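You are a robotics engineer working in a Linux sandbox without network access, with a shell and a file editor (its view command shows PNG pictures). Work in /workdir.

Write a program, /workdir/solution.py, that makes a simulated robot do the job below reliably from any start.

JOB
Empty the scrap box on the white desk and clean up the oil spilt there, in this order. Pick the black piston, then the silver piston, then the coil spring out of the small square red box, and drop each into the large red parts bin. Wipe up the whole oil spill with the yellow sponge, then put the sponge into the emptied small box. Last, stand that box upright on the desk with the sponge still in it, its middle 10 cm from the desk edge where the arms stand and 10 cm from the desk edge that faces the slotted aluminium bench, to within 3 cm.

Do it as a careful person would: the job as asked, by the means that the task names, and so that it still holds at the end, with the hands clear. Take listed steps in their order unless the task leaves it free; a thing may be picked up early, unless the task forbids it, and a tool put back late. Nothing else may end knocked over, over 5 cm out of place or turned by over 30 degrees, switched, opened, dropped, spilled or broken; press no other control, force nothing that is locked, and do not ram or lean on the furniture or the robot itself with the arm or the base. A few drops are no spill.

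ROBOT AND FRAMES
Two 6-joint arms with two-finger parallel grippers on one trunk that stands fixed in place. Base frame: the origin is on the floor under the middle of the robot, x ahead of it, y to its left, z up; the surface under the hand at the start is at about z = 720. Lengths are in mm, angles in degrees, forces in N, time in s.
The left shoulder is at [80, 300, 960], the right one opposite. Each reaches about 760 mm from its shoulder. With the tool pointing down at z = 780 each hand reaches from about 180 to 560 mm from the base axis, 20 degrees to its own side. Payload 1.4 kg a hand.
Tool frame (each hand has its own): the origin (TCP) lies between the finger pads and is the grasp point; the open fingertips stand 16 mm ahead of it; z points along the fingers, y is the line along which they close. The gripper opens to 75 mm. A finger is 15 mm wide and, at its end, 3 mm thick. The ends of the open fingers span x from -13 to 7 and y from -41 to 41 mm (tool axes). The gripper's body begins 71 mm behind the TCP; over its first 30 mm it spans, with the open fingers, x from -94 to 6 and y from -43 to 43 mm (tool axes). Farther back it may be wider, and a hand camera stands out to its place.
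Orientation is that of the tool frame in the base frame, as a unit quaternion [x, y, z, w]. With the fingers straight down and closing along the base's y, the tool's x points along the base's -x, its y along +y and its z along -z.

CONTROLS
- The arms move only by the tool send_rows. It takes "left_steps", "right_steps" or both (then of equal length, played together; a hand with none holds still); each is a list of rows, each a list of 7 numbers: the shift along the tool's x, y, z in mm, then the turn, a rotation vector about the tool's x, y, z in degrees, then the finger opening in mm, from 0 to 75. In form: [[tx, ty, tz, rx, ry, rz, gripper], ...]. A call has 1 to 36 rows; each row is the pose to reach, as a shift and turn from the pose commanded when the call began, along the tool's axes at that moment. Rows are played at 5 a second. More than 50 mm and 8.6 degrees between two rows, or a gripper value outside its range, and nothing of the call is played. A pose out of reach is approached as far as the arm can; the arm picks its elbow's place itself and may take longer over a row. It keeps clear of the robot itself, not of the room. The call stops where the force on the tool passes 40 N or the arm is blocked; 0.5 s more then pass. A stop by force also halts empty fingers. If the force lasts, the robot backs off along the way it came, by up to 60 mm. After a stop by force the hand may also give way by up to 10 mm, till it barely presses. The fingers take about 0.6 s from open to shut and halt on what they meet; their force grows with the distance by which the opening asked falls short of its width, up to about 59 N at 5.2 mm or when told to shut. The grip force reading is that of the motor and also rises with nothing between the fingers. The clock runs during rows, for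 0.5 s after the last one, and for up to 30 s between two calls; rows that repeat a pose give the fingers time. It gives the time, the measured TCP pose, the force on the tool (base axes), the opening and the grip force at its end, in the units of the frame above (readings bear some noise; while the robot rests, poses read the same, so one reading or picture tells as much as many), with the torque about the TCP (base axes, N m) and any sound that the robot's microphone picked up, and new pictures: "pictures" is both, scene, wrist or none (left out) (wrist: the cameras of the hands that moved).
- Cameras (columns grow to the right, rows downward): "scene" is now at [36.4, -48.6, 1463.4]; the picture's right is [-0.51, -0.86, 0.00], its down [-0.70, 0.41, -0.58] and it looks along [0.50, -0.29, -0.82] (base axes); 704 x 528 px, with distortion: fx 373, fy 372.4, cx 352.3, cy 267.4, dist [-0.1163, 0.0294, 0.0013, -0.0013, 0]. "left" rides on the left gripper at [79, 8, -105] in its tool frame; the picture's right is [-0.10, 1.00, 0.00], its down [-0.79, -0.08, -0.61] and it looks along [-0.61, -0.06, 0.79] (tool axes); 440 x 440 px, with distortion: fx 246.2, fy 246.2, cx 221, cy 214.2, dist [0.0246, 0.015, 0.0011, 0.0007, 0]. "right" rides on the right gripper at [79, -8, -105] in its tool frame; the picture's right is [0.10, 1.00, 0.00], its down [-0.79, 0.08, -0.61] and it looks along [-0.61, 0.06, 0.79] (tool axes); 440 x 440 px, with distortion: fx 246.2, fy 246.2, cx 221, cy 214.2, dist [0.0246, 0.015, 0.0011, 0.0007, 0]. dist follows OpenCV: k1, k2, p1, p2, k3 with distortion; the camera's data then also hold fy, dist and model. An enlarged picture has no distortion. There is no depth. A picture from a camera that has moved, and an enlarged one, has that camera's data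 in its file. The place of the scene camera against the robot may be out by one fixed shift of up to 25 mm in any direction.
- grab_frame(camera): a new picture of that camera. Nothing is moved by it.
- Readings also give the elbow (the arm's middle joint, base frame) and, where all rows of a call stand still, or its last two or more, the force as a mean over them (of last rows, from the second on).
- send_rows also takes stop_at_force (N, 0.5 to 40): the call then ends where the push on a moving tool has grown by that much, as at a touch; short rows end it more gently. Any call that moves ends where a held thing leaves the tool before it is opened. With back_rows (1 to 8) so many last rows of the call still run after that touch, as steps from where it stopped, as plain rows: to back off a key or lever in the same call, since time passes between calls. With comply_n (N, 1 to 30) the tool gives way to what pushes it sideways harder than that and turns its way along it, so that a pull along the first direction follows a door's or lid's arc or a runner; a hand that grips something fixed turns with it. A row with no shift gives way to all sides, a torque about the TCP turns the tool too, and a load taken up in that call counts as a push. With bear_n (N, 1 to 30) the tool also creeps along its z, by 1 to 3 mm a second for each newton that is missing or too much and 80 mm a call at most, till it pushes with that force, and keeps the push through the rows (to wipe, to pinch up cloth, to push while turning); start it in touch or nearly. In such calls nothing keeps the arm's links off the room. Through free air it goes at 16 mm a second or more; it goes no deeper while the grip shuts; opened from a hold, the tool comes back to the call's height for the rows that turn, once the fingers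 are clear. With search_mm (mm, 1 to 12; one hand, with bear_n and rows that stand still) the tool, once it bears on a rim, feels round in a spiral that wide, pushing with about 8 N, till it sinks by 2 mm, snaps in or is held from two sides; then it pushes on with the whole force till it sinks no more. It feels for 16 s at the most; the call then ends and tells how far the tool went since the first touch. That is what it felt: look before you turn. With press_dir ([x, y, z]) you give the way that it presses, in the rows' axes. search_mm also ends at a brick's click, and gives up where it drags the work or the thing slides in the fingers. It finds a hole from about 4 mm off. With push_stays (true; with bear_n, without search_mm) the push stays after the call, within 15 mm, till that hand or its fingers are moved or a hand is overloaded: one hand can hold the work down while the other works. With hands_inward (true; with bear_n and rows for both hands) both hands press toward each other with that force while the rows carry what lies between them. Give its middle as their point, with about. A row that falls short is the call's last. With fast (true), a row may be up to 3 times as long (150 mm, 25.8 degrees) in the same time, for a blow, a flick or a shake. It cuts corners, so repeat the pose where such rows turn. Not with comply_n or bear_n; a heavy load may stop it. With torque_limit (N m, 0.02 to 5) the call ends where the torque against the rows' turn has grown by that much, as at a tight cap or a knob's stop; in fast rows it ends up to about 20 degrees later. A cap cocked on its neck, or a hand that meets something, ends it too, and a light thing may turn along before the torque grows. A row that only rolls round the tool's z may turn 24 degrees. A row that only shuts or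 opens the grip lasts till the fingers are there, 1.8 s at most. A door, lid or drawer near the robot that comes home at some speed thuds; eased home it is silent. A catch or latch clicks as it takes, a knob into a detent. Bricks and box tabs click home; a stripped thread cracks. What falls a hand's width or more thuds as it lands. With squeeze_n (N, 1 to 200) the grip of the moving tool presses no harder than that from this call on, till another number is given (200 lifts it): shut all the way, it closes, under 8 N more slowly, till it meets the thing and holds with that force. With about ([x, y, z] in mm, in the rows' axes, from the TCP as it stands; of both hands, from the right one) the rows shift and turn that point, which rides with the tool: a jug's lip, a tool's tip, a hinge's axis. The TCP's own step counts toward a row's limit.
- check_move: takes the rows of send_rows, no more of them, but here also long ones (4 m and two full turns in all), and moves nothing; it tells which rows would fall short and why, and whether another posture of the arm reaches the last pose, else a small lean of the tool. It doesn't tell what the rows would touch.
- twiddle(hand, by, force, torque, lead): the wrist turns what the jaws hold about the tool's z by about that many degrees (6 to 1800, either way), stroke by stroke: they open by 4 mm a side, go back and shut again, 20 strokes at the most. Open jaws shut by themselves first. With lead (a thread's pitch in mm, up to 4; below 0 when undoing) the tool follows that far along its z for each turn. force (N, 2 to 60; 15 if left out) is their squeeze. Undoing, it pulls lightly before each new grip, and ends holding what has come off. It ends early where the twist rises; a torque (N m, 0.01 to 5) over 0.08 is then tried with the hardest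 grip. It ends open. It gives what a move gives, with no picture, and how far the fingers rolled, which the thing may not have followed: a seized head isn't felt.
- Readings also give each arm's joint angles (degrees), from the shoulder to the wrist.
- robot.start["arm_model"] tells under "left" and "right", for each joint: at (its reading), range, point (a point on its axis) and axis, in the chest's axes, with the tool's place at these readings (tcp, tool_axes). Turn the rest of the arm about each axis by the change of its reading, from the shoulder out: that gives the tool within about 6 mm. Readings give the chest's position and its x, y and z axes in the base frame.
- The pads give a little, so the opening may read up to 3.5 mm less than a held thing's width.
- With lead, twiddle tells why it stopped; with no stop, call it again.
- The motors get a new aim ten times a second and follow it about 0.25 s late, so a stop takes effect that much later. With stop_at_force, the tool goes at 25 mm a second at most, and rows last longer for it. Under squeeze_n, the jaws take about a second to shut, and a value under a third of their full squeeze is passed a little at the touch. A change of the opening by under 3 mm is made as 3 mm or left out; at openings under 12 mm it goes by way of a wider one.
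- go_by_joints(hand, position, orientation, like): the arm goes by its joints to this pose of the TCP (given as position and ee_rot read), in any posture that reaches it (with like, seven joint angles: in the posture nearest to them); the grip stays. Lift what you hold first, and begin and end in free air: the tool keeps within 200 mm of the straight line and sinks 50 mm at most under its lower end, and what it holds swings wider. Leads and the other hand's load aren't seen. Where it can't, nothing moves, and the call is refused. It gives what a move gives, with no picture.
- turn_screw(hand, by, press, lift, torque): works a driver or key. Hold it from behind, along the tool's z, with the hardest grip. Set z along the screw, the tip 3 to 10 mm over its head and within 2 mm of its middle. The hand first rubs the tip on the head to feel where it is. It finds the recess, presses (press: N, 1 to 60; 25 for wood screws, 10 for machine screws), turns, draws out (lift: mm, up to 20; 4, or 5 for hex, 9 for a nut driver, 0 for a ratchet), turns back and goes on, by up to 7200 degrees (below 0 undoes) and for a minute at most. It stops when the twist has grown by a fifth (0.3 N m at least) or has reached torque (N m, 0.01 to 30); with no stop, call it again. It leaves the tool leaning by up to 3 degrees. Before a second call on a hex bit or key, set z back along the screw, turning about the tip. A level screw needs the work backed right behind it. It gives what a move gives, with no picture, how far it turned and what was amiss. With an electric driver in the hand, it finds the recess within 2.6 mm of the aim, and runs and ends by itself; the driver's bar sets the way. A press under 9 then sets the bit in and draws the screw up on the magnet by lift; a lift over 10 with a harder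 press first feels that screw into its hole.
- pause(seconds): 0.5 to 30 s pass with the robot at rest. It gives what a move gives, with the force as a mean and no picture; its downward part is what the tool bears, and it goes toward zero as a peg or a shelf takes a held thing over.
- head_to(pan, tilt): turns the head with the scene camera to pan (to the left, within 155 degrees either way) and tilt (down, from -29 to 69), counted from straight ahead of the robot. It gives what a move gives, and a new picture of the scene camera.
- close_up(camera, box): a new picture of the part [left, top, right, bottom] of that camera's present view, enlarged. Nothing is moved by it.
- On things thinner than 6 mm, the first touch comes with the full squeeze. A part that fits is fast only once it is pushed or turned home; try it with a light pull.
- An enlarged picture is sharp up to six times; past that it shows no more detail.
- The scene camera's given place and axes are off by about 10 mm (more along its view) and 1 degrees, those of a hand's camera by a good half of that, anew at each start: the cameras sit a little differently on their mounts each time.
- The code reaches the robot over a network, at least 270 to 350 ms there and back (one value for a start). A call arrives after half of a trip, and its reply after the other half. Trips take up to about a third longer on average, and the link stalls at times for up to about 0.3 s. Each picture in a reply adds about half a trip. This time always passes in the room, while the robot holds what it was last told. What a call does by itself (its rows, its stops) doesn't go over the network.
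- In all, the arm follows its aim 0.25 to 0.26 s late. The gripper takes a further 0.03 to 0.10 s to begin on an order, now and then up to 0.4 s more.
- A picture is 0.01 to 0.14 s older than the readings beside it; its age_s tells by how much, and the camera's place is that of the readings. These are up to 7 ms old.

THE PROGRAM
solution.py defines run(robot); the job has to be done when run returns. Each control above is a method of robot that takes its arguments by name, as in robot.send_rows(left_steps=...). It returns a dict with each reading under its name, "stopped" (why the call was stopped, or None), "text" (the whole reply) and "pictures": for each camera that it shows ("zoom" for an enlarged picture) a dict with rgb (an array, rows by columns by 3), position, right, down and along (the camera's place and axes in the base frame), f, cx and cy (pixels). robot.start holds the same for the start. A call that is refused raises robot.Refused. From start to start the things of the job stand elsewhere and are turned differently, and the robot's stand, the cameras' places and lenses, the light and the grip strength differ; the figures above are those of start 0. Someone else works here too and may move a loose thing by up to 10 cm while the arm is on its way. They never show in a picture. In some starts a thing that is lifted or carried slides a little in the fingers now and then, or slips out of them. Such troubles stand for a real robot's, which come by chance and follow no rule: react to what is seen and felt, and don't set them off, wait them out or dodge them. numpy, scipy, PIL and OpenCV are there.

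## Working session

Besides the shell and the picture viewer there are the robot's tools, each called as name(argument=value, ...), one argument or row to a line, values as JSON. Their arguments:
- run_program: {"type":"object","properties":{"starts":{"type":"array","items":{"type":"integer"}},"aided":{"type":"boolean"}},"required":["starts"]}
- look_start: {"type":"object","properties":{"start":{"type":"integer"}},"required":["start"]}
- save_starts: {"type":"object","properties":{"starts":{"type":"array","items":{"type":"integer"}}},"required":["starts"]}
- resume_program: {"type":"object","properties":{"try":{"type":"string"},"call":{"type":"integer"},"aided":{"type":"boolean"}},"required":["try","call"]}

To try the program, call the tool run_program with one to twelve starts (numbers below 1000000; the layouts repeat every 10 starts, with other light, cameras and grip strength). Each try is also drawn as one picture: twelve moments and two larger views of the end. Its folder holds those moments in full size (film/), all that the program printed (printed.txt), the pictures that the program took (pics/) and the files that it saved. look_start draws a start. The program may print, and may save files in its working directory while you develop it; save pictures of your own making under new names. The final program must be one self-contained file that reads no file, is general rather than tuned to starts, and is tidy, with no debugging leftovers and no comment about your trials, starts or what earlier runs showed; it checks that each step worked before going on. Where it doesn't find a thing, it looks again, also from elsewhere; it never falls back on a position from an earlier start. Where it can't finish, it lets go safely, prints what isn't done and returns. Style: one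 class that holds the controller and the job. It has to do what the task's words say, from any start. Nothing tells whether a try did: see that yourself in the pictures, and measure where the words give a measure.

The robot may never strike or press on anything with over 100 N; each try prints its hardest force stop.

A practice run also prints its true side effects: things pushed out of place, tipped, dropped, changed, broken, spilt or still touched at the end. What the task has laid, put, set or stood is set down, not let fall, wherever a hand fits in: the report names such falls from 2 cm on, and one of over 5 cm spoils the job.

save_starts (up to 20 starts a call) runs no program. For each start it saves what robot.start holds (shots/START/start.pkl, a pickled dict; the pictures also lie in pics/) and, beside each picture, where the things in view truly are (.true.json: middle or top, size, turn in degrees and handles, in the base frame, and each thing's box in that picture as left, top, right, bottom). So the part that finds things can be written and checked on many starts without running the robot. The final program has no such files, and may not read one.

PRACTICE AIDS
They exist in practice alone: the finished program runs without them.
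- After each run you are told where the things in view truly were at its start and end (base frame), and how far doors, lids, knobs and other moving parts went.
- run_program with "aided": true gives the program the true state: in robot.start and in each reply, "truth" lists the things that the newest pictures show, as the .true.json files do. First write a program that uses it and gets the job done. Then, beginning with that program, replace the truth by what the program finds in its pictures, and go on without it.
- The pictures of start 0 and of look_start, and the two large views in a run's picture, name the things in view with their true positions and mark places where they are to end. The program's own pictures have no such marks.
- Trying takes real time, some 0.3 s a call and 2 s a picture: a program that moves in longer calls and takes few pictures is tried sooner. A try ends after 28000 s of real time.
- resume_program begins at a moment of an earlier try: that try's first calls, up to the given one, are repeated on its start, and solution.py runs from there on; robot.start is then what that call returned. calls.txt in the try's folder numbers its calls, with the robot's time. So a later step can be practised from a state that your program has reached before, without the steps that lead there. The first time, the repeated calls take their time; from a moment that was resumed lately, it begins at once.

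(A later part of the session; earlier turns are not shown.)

run_program(
  starts=[0],
  aided=true,
)

```text
start 0: the program ran to its end; ended at 30 s after 20 calls; force stops 0; side effects: none; picture: runs/003_start0/film.png
truly, at the start (base frame, mm): large piston middle [439.0, -233.0, 735.0], turned 163.0 degrees; parts bin middle [630.0, -118.0, 784.0], turned 93.0 degrees; small piston middle [398.0, -255.0, 735.0], turned 163.0 degrees; coil spring middle [429.0, -265.0, 732.0], turned 163.0 degrees; sponge middle [320.0, -170.0, 731.0]; reject box middle [419.0, -244.0, 740.0], turned 163.0 degrees; white desk top [520.0, -150.0, 720.0], turned -180.0 degrees; cap pusher middle [655.0, 417.0, 840.0], slid to 0.0 (shut 0.0, open 74.0); space bar middle [551.0, -520.0, 744.0], slid to -0.0 (shut 0.0, open 2.0); network cable middle [535.0, -78.0, 727.0]; hex bolt middle [612.0, -143.0, 729.0], turned 102.0 degrees; hex bolt middle [609.0, -93.0, 730.0], turned 169.0 degrees; hex bolt middle [655.0, -141.0, 729.0], turned -32.0 degrees; laptop middle [569.0, -545.0, 736.0], turned -93.0 degrees; hex bolt middle [652.0, -91.0, 730.0], turned 35.0 degrees; hex bolt middle [696.0, -139.0, 729.0], turned -166.0 degrees
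truly, at the end (base frame, mm): large piston middle [439.0, -233.0, 735.0], turned 163.0 degrees; parts bin middle [630.0, -118.0, 784.0], turned 93.0 degrees; coil spring middle [429.0, -265.0, 732.0], turned 163.0 degrees; sponge middle [320.0, -170.0, 731.0]; reject box middle [419.0, -244.0, 740.0], turned 163.0 degrees; white desk top [520.0, -150.0, 720.0], turned -180.0 degrees; cap pusher middle [655.0, 417.0, 840.0], slid to 0.0 (shut 0.0, open 74.0); network cable middle [535.0, -78.0, 727.0]; narrow-bore barrel middle [380.0, 614.0, 816.0], turned 79.0 degrees; wide-bore barrel middle [436.0, 614.0, 816.0], turned 42.0 degrees; hex bolt middle [609.0, -93.0, 730.0], turned 169.0 degrees; wide-bore barrel middle [324.0, 614.0, 816.0], turned 116.0 degrees; hex bolt middle [612.0, -143.0, 729.0], turned 102.0 degrees; hex bolt middle [652.0, -91.0, 730.0], turned 35.0 degrees; hex bolt middle [655.0, -141.0, 729.0], turned -32.0 degrees; hex bolt middle [693.0, -89.0, 730.0], turned -99.0 degrees
truly, parts that move: cap pusher slides from 0 (shut) to 74 (open) mm: 0 at the start, 0 to 0 on the way, 0 at the end; space bar slides from 0 (shut) to 2 (open) mm: -0 at the start, -0 to -0 on the way, -0 at the end; laptop lid turns from 0 (shut) to 130 (open) degrees: 112 at the start, 112 to 112 on the way, 112 at the end; escape key slides from 0 (shut) to 2 (open) mm: -0 at the start, -0 to -0 on the way, -0 at the end
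rce: [0.2, -0.3, 0.5]
left_mean force: [0.27, 0.11, 0.03]
left_wrist_torque: [0.02, 0.0, -0.04]
left_grip_width: 74.9
left_grip_force: 0.2
left_joint angles: [-0.3, 26.7, 0.0, 93.2, 60.1, 89.7, -0.3]
left_elbow: [199.1, 301.1, 1196.0]
right_position: [328.8, -419.6, 945.5]
right_ee_rot: [0.002, 1.0, -0.001, -0.006]
right_ft_force: [4.1, -1.8, -0.4]
right_mean force: [-1.12, 0.54, -2.07]
right_wrist_torque: [-0.07, 0.01, -0.01]
right_grip_width: 74.9
right_grip_force: 0.0
right_joint angles: [-20.8, 14.7, 0.0, 96.0, 69.9, 90.3, -20.6]
right_elbow: [141.0, -330.9, 1214.9]
right joints allow a turn about the tool's z of: [140.0, -100.0]
chest position: [0.1, -0.1, 960.2]
chest axes: [[1.0, 0.0, 0.0], [0.0, 1.0, 0.0], [0.0, 0.0, 1.0]]
head pan, tilt: [-25.0, 58.1]
8.69 times; it has an f, cx and cy of its own {'position': array([  35.6,  -38.1, 1457.8]), 'right': array([-0.4233, -0.906 ,  0.    ]), 'down': array([-0.769 ,  0.3593, -0.5288]), 'along': array([ 0.4791, -0.2238, -0.8488]), 'f': 3242.6, 'cx': 258.1, 'cy': 222.3, 'age_s': 0.026, 'rgb': (525, 704, 3)}
go [ 419. -244.  830.] err [-2.3 -1.   2.1] [ 0.2 -0.1  0.2] F [-4.4, -0.6, 0.0] 74.9 0.2 [7.8, 35.5, 0.0, 92.2, 52.1, 89.8, 7.6] None 7.9
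2.01 times; it has an f, cx and cy of its own {'position': array([ 337.3, -252.7,  936.5]), 'right': array([-0.1001,  0.995 ,  0.0013]), 'down': array([0.7847, 0.0782, 0.615 ]), 'along': array([ 0.6118,  0.0626, -0.7886]), 'f': 495.3, 'cx': 202.3, 'cy': 307.5, 'age_s': 0.044, 'rgb': (440, 440, 3)}
go [ 419. -244.  790.] err [ 2.6 -0.4  4.9] [ 0.1 -0.6  0.3] F [-0.1, -0.5, 1.3] 35.0 0.0 [7.9, 39.8, 0.0, 94.2, 45.3, 90.0, 7.6] None 10.1
go [ 350. -300.  790.] err [-0.8  1.4 -2.4] [-0.1  0.8 -0.2] F [2.9, 0.7, -1.6] 0.0 45.5 [0.2, 28.4, 0.0, 116.2, 36.2, 90.1, 0.5] None 12.5
go [ 350. -300.  790.] err [-1.1  0.  -2.6] [-0.1  0.8 -0.1] F [3.3, -0.2, -0.8] 74.9 0.1 [0.0, 28.4, 0.0, 116.2, 36.2, 90.0, 0.1] None 15.0
go [ 450. -200. 1000.] err [ 0.3  0.  -4.7] [-0.1  0.7  0.2] F [1.2, -0.6, -1.3] 30.4 0.2 [16.0, 11.9, 0.0, 89.9, 49.9, 97.6, 13.9] None 18.6
go [ 480. -100. 1050.] err [0.8 0.  3.9] [-0.4 -0.5 -0.4] F [-0.2, 0.1, 2.2] 30.4 0.1 [13.2, 1.9, 0.0, 131.9, -43.9, 53.5, -0.6] None 22.0
go [ 480. -100. 1050.] err [-1.8  0.1 -1.5] [-0.2  0.3 -0.2] F [-4.6, -0.5, -0.1] 30.4 0.1 [9.0, 7.7, 0.0, 129.9, -47.1, 49.3, 44.7] None 25.3
go [ 480. -100. 1050.] err [ 2.1  0.3 -3.6] [-0.2  1.1  0. ] F [1.9, 0.3, -1.1] 30.4 0.1 [17.7, 0.9, 0.0, 137.3, -47.3, 57.7, -44.8] None 29.6
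```

```bash
cd /workdir; ls -R runs/003_start0 | head -80; head -c 1500 runs/003_start0/printed.txt; cat runs/003_start0/calls.txt | cut -c1-200
```

```text
runs/003_start0:
calls.txt
film
film.png
log.pkl
pics
printed.txt
solution.py

runs/003_start0/film:
00_0s.png
01_2s.png
02_2s.png
03_8s.png
04_13s.png
05_13s.png
06_19s.png
07_19s.png
08_22s.png
09_30s.png
10_30s.png
11_30s.png

runs/003_start0/pics:
000_left.json
000_left.png
000_right.json
000_right.png
000_scene.json
000_scene.png
002_scene.json
002_scene.png
004_zoom.json
004_zoom.png
005_zoom.json
005_zoom.png
006_right.json
006_right.png
008_zoom.json
008_zoom.png
009_right.json
009_right.png
010_zoom.json
010_zoom.png
011_right.json
011_right.png
012_zoom.json
012_zoom.png
014_right.json
014_right.png
015_zoom.json
015_zoom.png
018_scene.json
018_scene.png
019_zoom.json
019_zoom.png
021_zoom.json
021_zoom.png
024_zoom.json
024_zoom.png
{'stopped': None, 'text': 'right hand would fall short: row 2 (row 2: joint 4 at its end (1 is at the shoulder); short by 275.0 mm and 0.0 degrees; no clear posture reaches the last pose from here)', 'right hand would fall short': 'row 2 (row 2: joint 4 at its end (1 is at the shoulder); short by 275.0 mm and 0.0 degrees; no clear posture reaches the last pose from here)', 'truth': [{'name': 'large piston', 'centre': [439.0, -233.0, 735.0], 'size': [20.0, 20.0, 22.0], 'yaw': 163.0, 'tilt': 0, 'foot_top_z': [724.0, 746.0]}, {'name': 'parts bin', 'centre': [630.0, -118.0, 784.0], 'size': [150.0, 235.0, 125.0], 'yaw': 93.0, 'tilt': 1, 'foot_top_z': [720.0, 848.0], 'handles': [[744.0, -112.0, 786.0]]}, {'name': 'small piston', 'centre': [398.0, -255.0, 735.0], 'size': [16.0, 16.0, 22.0], 'yaw': 163.0, 'tilt': 0, 'foot_top_z': [724.0, 746.0]}, {'name': 'coil spring', 'centre': [429.0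, -265.0, 732.0], 'size': [15.0, 15.0, 16.0], 'yaw': 163.0, 'tilt': 0, 'foot_top_z': [724.0, 740.0]}, {'name': 'sponge', 'centre': [320.0, -170.0, 731.0], 'corners': [[289.0, -192.0, 732.0], [353.0, -189.0, 732.0], [351.0, -148.0, 732.0], [287.0, -151.0, 732.0]], 'top_z': 742.0}, {'name': 'reject box', 'centre': [419.0, -244.0, 740.0], 'size': [75.0, 75.0, 40.0], 'yaw': 163.0, 'tilt': 0, 'foot_top_z': [71 0.2 s check_move
2 1.6 s head_to
3 4.1 s send_rows
4 4.4 s close_up
5 4.9 s close_up
6 7.9 s send_rows
7 8.3 s close_up
8 10.1 s send_rows
9 10.6 s close_up
10 12.5 s send_rows
11 13.0 s close_up
12 15.0 s send_rows
13 15.4 s close_up
14 18.6 s send_rows
15 22.0 s send_rows
16 22.5 s close_up
17 25.3 s send_rows
18 25.6 s close_up
19 29.6 s send_rows
20 29.8 s close_up
```

View /workdir/runs/003_start0/film.png

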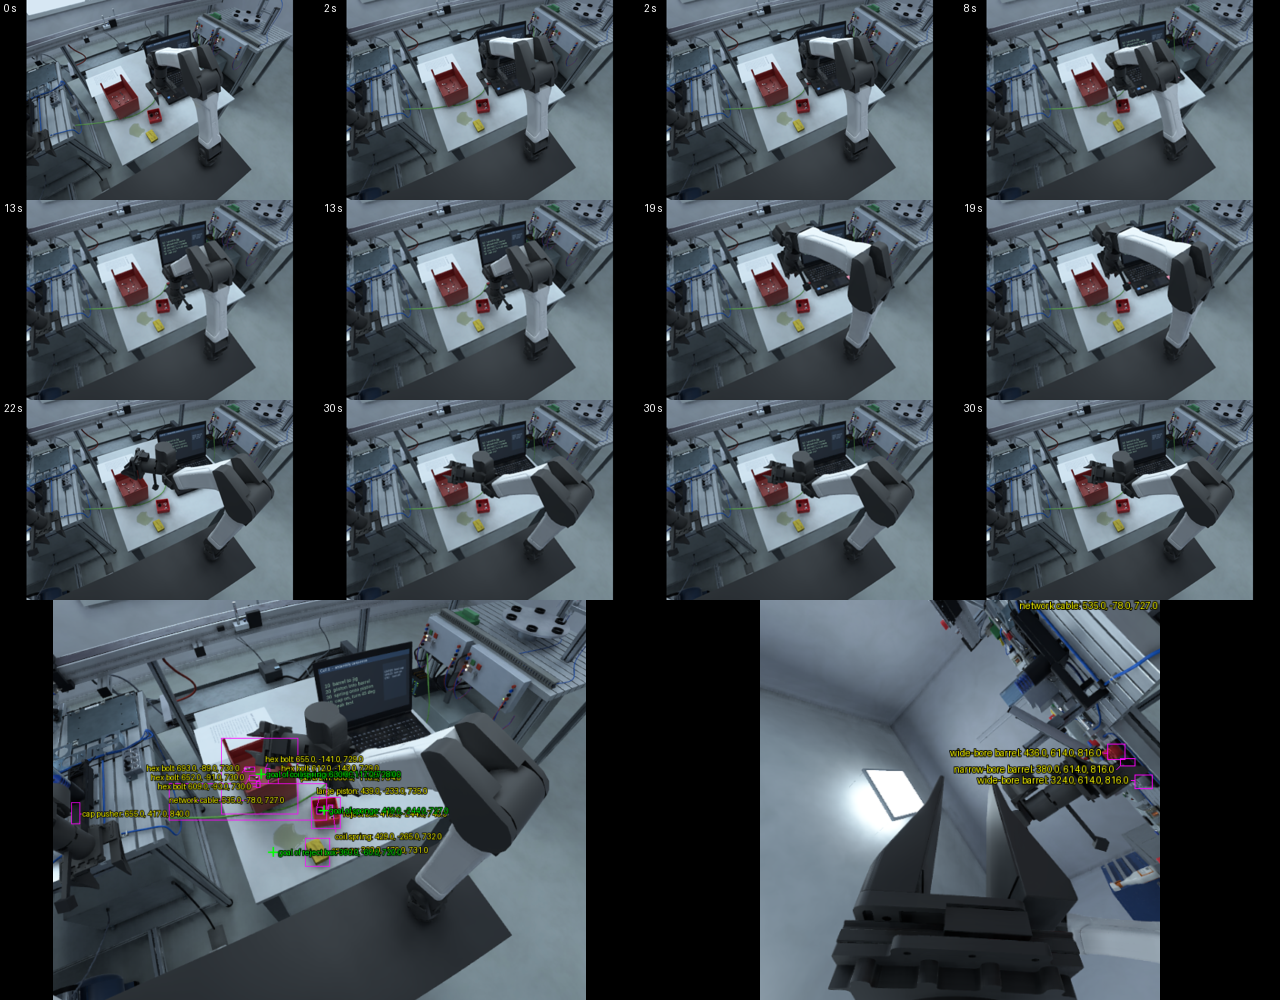

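```bash
cd /workdir; cat > mont.py <<'EOF'
import sys
from PIL import Image, ImageDraw
def mont(files, out, cols=4, h=400):
    ims=[Image.open(f).convert('RGB') if isinstance(f,str) else Image.fromarray(f) for f in files]
    ims=[im.resize((int(im.width*h/im.height),h),Image.LANCZOS) for im in ims]
    for im,f in zip(ims,files):
        if isinstance(f,str): ImageDraw.Draw(im).text((3,3),f.split('/')[-1],fill=(255,255,0))
    rows=[ims[i:i+cols] for i in range(0,len(ims),cols)]
    o=Image.new('RGB',(max(sum(i.width for i in r) for r in rows),h*len(rows)))
    for j,r in enumerate(rows):
        x=0
        for im in r: o.paste(im,(x,j*h)); x+=im.width
    o.save(out)
if __name__=='__main__':
    mont(sys.argv[3:],'/workdir/tmp/m.png',int(sys.argv[1]),int(sys.argv[2]))
EOF
cd runs/003_start0/pics; python3 /workdir/mont.py 3 480 004_zoom.png 005_zoom.png 006_right.png 008_zoom.png 009_right.png 010_zoom.png 011_right.png 012_zoom.png 015_zoom.png; cp /workdir/tmp/m.png /workdir/tmp/m1.png;  python3 /workdir/mont.py 3 480 019_zoom.png 021_zoom.png 024_zoom.png
```

```text
(no output)
```

View /workdir/tmp/m1.png

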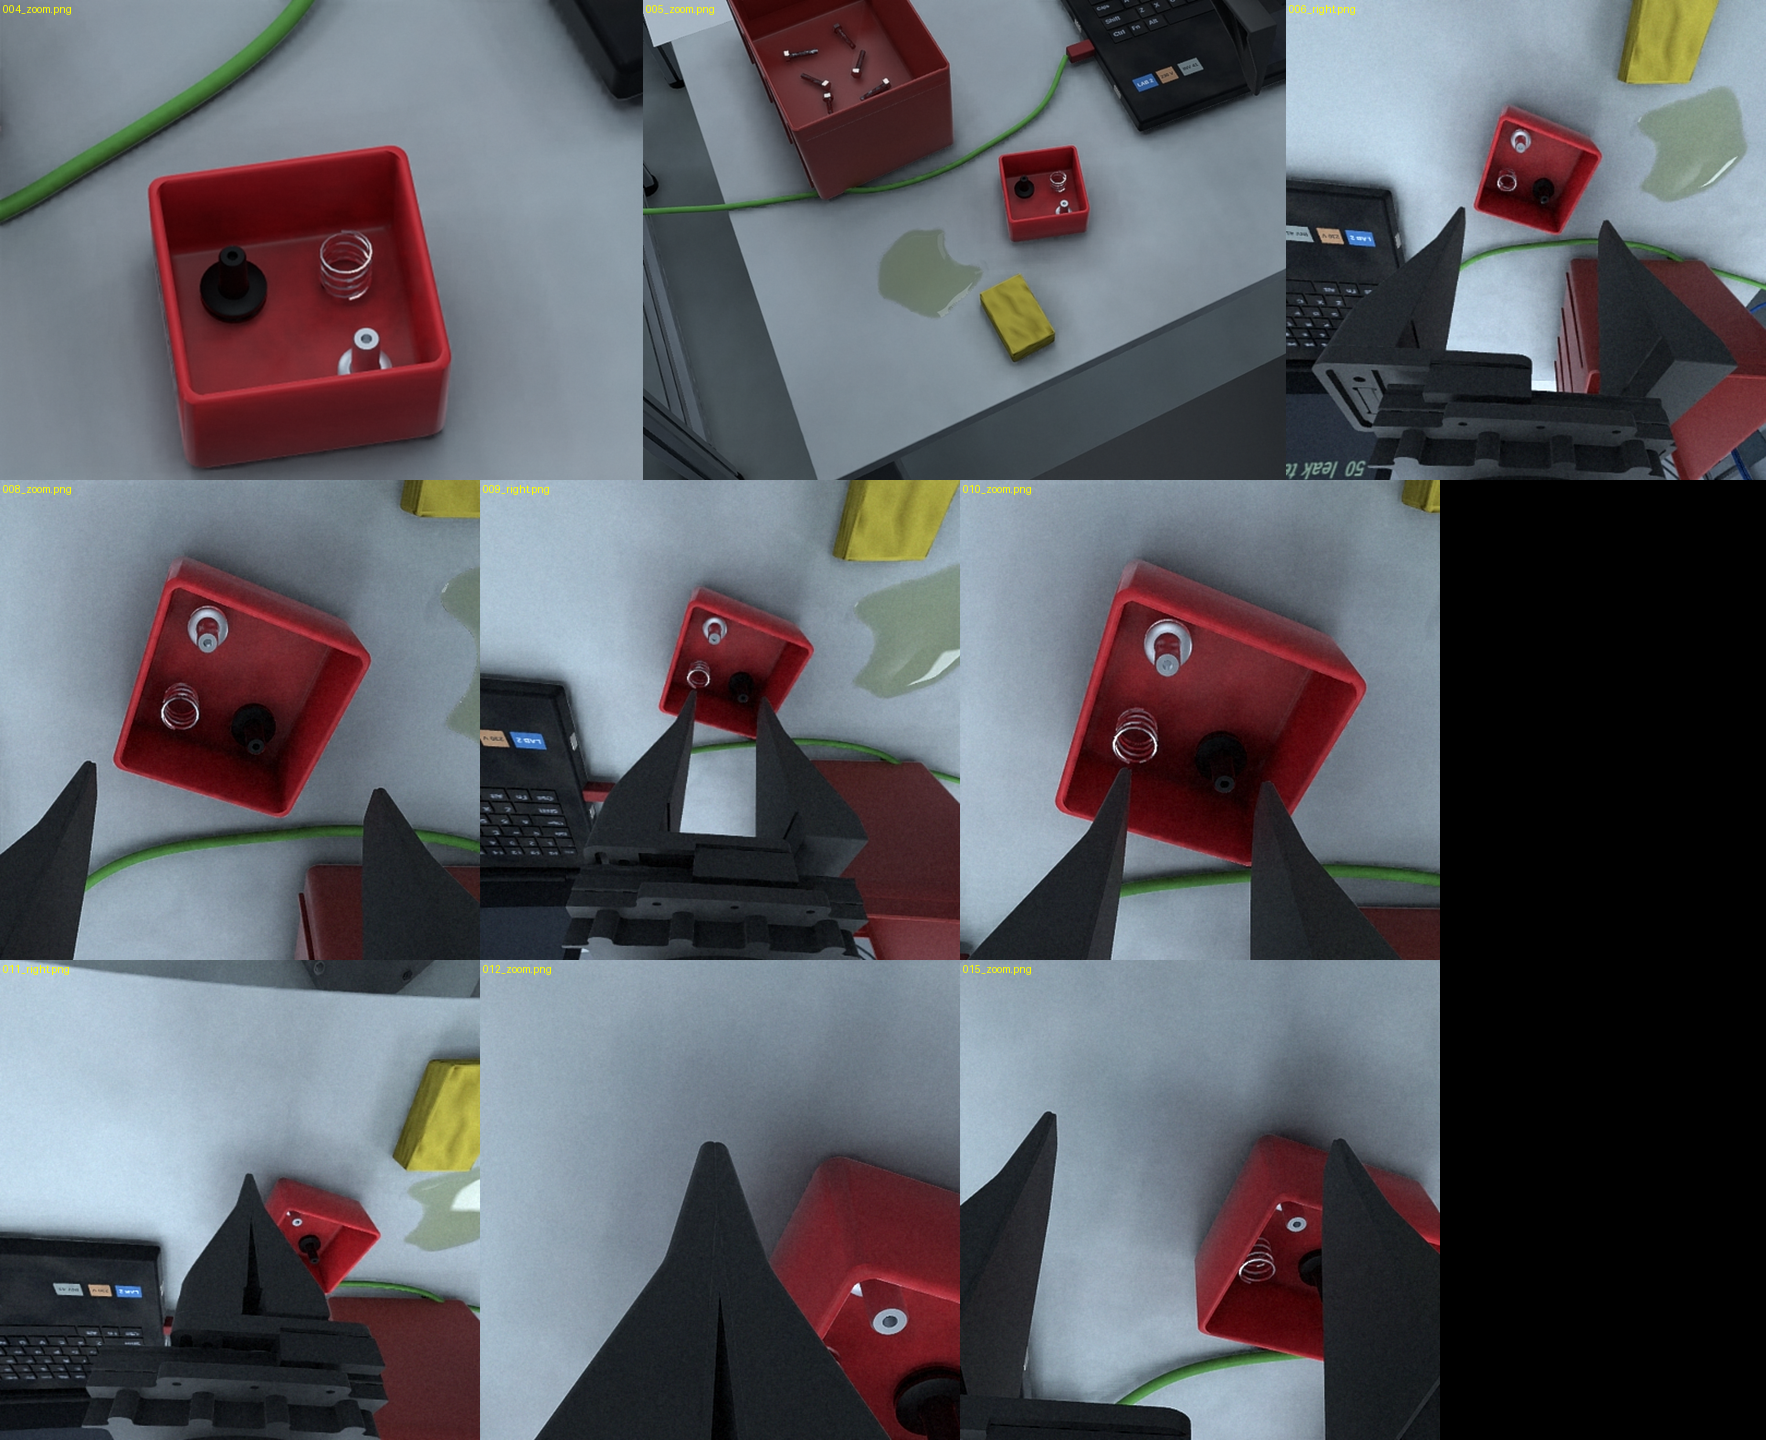

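View /workdir/tmp/m.png

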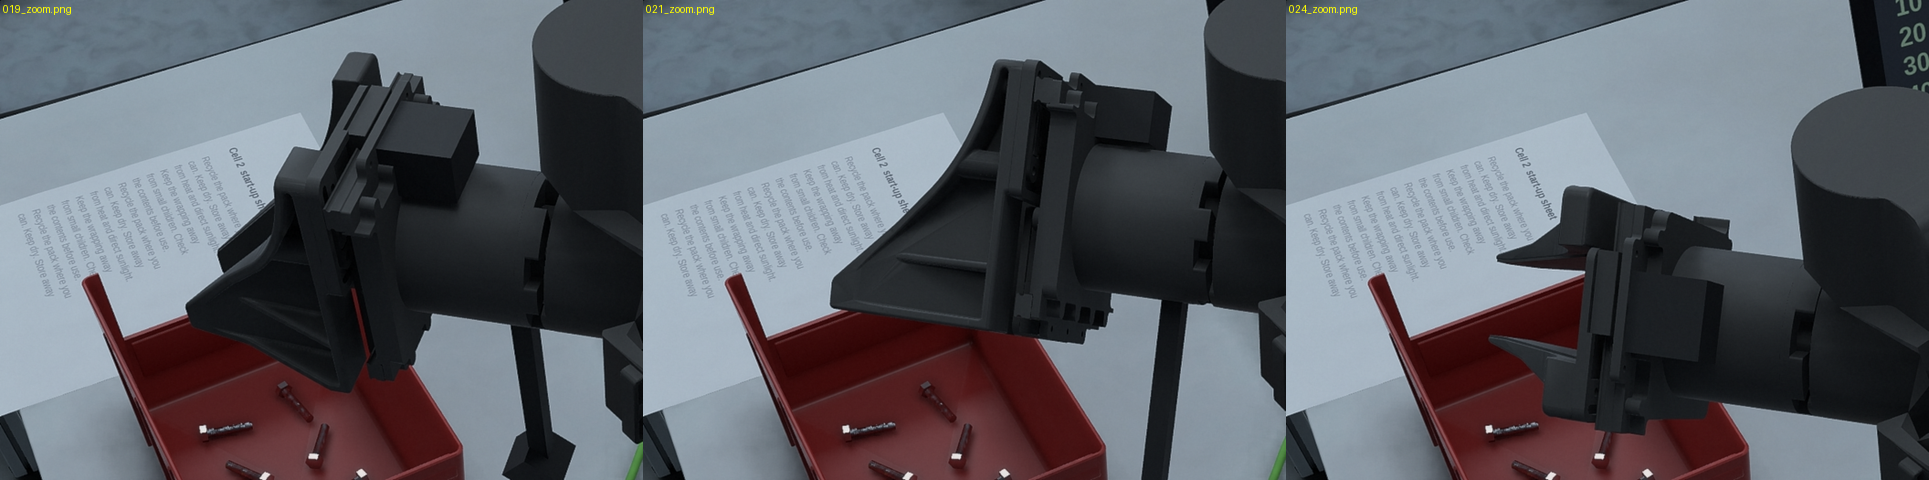

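```bash
cd /workdir; cat > tmp/fing.py <<'EOF'
import pickle, numpy as np, cv2
from scipy.spatial.transform import Rotation as Rot
np.set_printoptions(suppress=True,precision=2)
L=pickle.load(open('runs/003_start0/log.pkl','rb'))
pose=None;outs=[]
for o in L:
    if 'right_position' in o: pose=(np.array(o['right_position']),Rot.from_quat(o['right_ee_rot']).as_matrix(),o['right_grip_width'])
    if 'zoom' in o.get('pictures',{}):
        c=o['pictures']['zoom']; p,R,g=pose
        C=R.T@(c['position']-p); A=R.T@np.array([c['right'],c['down'],c['along']]).T
        print(C,A[:,2],g,list(o.keys()))
        outs.append((c,C,A))
def ortho(c,C,A,f,rng,s=6):
    a,b=np.meshgrid(np.arange(rng[0],rng[1],1/s),np.arange(rng[2],rng[3],1/s))
    v=(f(a,b)-C)@A
    im=cv2.remap(c['rgb'],(c['cx']+c['f']*v[...,0]/v[...,2]).astype('f4'),(c['cy']+c['f']*v[...,1]/v[...,2]).astype('f4'),cv2.INTER_CUBIC)
    im=(255*(im/255)**0.55).astype('u1')
    for k in range(rng[0],rng[1],10):
        cv2.line(im,((k-rng[0])*s,0),((k-rng[0])*s,2000),(0,160,0),1); cv2.putText(im,str(k),((k-rng[0])*s+2,12),0,.4,(255,255,0))
    for k in range(rng[2],rng[3],10):
        cv2.line(im,(0,(k-rng[2])*s),(2000,(k-rng[2])*s),(0,160,0),1); cv2.putText(im,str(k),(2,(k-rng[2])*s-2),0,.4,(255,255,0))
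    return im
c,C,A=outs[-2]; a=ortho(c,C,A,lambda a,b:np.stack([a,0*a+15*np.sign(C[1]),b],-1),(-100,30,-90,30))
c,C,A=outs[-1]; b=ortho(c,C,A,lambda a,b:np.stack([0*a,a,b],-1),(-70,70,-90,30))
cv2.imwrite('tmp/m.png',np.hstack([a,b])[...,::-1])
EOF
python3 tmp/fing.py
```

```text
[ 300.85  379.29 -509.5 ] [-0.49 -0.22  0.84] 74.9 ['stopped', 'text', '8.69 times; it has an f, cx and cy of its own', 'truth', 'pictures']
[ 300.85  379.29 -509.5 ] [-0.49 -0.22  0.84] 74.9 ['stopped', 'text', '2.61 times; it has an f, cx and cy of its own', 'truth', 'pictures']
[  79.22   -6.96 -104.59] [-0.61  0.06  0.79] 74.9 ['stopped', 'text', '2.01 times; it has an f, cx and cy of its own', 'truth', 'pictures']
[  79.     -7.01 -104.41] [-0.61  0.06  0.79] 35.0 ['stopped', 'text', '2.01 times; it has an f, cx and cy of its own', 'truth', 'pictures']
[  79.14   -7.42 -104.69] [-0.61  0.06  0.79] 0.0 ['stopped', 'text', '3.67 times; it has an f, cx and cy of its own', 'truth', 'pictures']
[  79.06   -7.47 -104.69] [-0.61  0.06  0.79] 74.9 ['stopped', 'text', '2.01 times; it has an f, cx and cy of its own', 'truth', 'pictures']
[-408.42  374.45 -241.15] [ 0.85 -0.5   0.14] 30.4 ['stopped', 'text', '4.16 times; it has an f, cx and cy of its own', 'truth', 'pictures']
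[ -20.47  555.44 -241.47] [ 0.24 -0.96  0.14] 30.4 ['stopped', 'text', '4.16 times; it has an f, cx and cy of its own', 'truth', 'pictures']
[-558.59  -11.79 -245.46] [0.96 0.23 0.15] 30.4 ['stopped', 'text', '4.16 times; it has an f, cx and cy of its own', 'truth', 'pictures']
```

View /workdir/tmp/m.png

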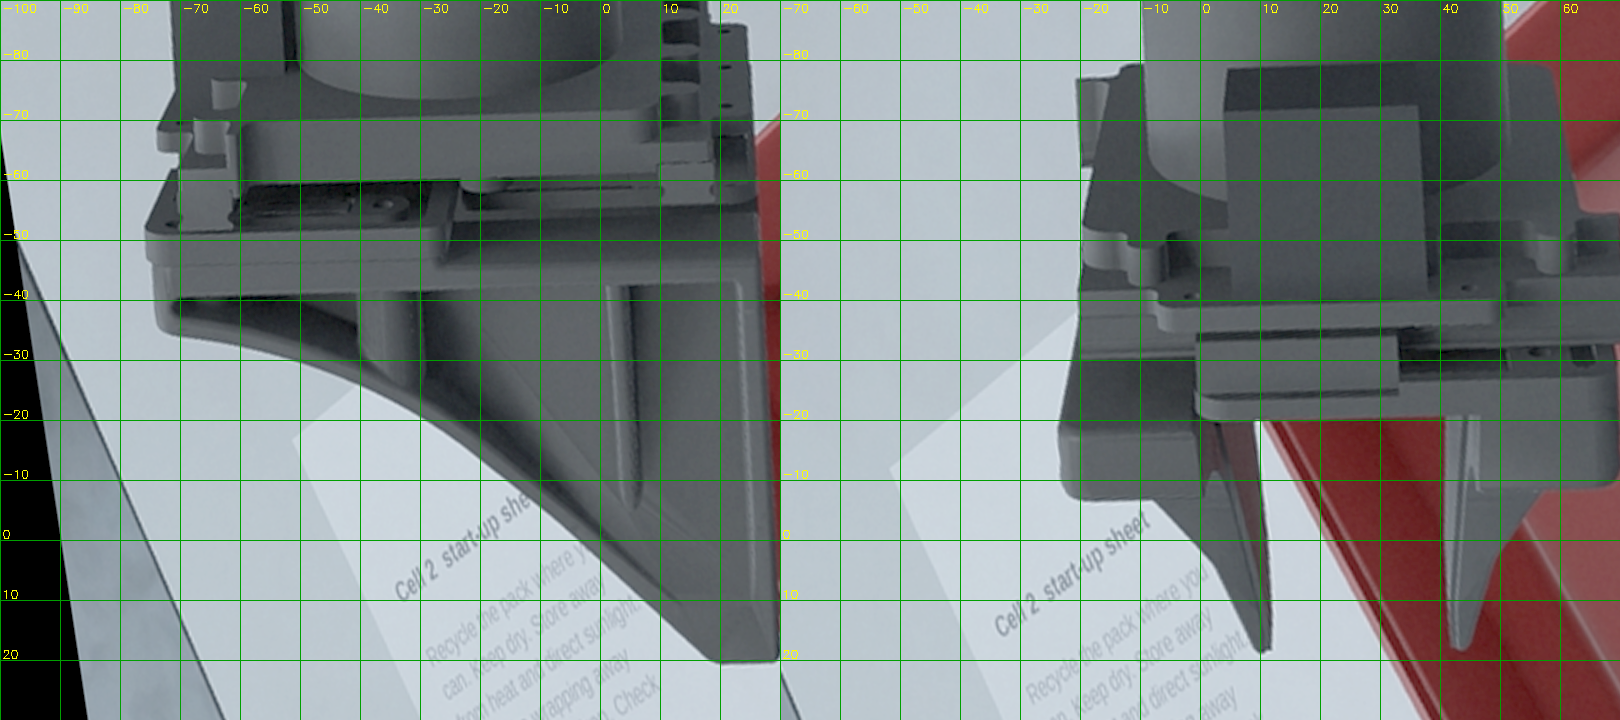

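```bash
cd /workdir; sed -n '1,/^def run/p' solution.py | head -n -1 > probe.py; cat > solution.py <<'EOF'
import sys; sys.path.insert(0,'/workdir')
from probe import *
def run(robot):
    a = A(robot)
    B = np.array([t for t in robot.start['truth'] if t['name']=='reject box'][0]['centre'])
    S = np.array([t for t in robot.start['truth'] if t['name']=='sponge'][0]['centre'])
    a.go([350,-280,900])
    a.go([S[0],S[1]+30,810], down(0)); a.zoom('right',[120,110,340,330])
    a.go(g=30); a.zoom('right',[120,110,340,330])
    a.go(g=75)
    Z=[80,20,380,320]
    for d,yaw,tilt in [((0,0,90),0,0),((0,0,60),0,0),((-6,0,60),0,0),((0,0,60),0,0),((0,6,60),0,0),((0,0,60),0,0),((0,-6,60),0,0),((0,0,60),0,0),((0,0,70),0,0),((0,0,70),0,20),((0,0,70),45,0),((0,0,70),90,0),((0,0,70),90,20),((0,0,90),90,-15),((0,0,70),0,0),((0,0,70),-45,0),((0,0,70),-90,0),((0,0,70),-90,20),((-20,0,120),0,0),((-20,60,120),0,0),((-20,-60,120),0,0),((-70,0,150),0,0)]:
        a.go(B+d, down(yaw,tilt)); a.zoom('right',Z)
    pickle.dump(a.log, open('log.pkl', 'wb'))
EOF
```

```text
(no output)
```

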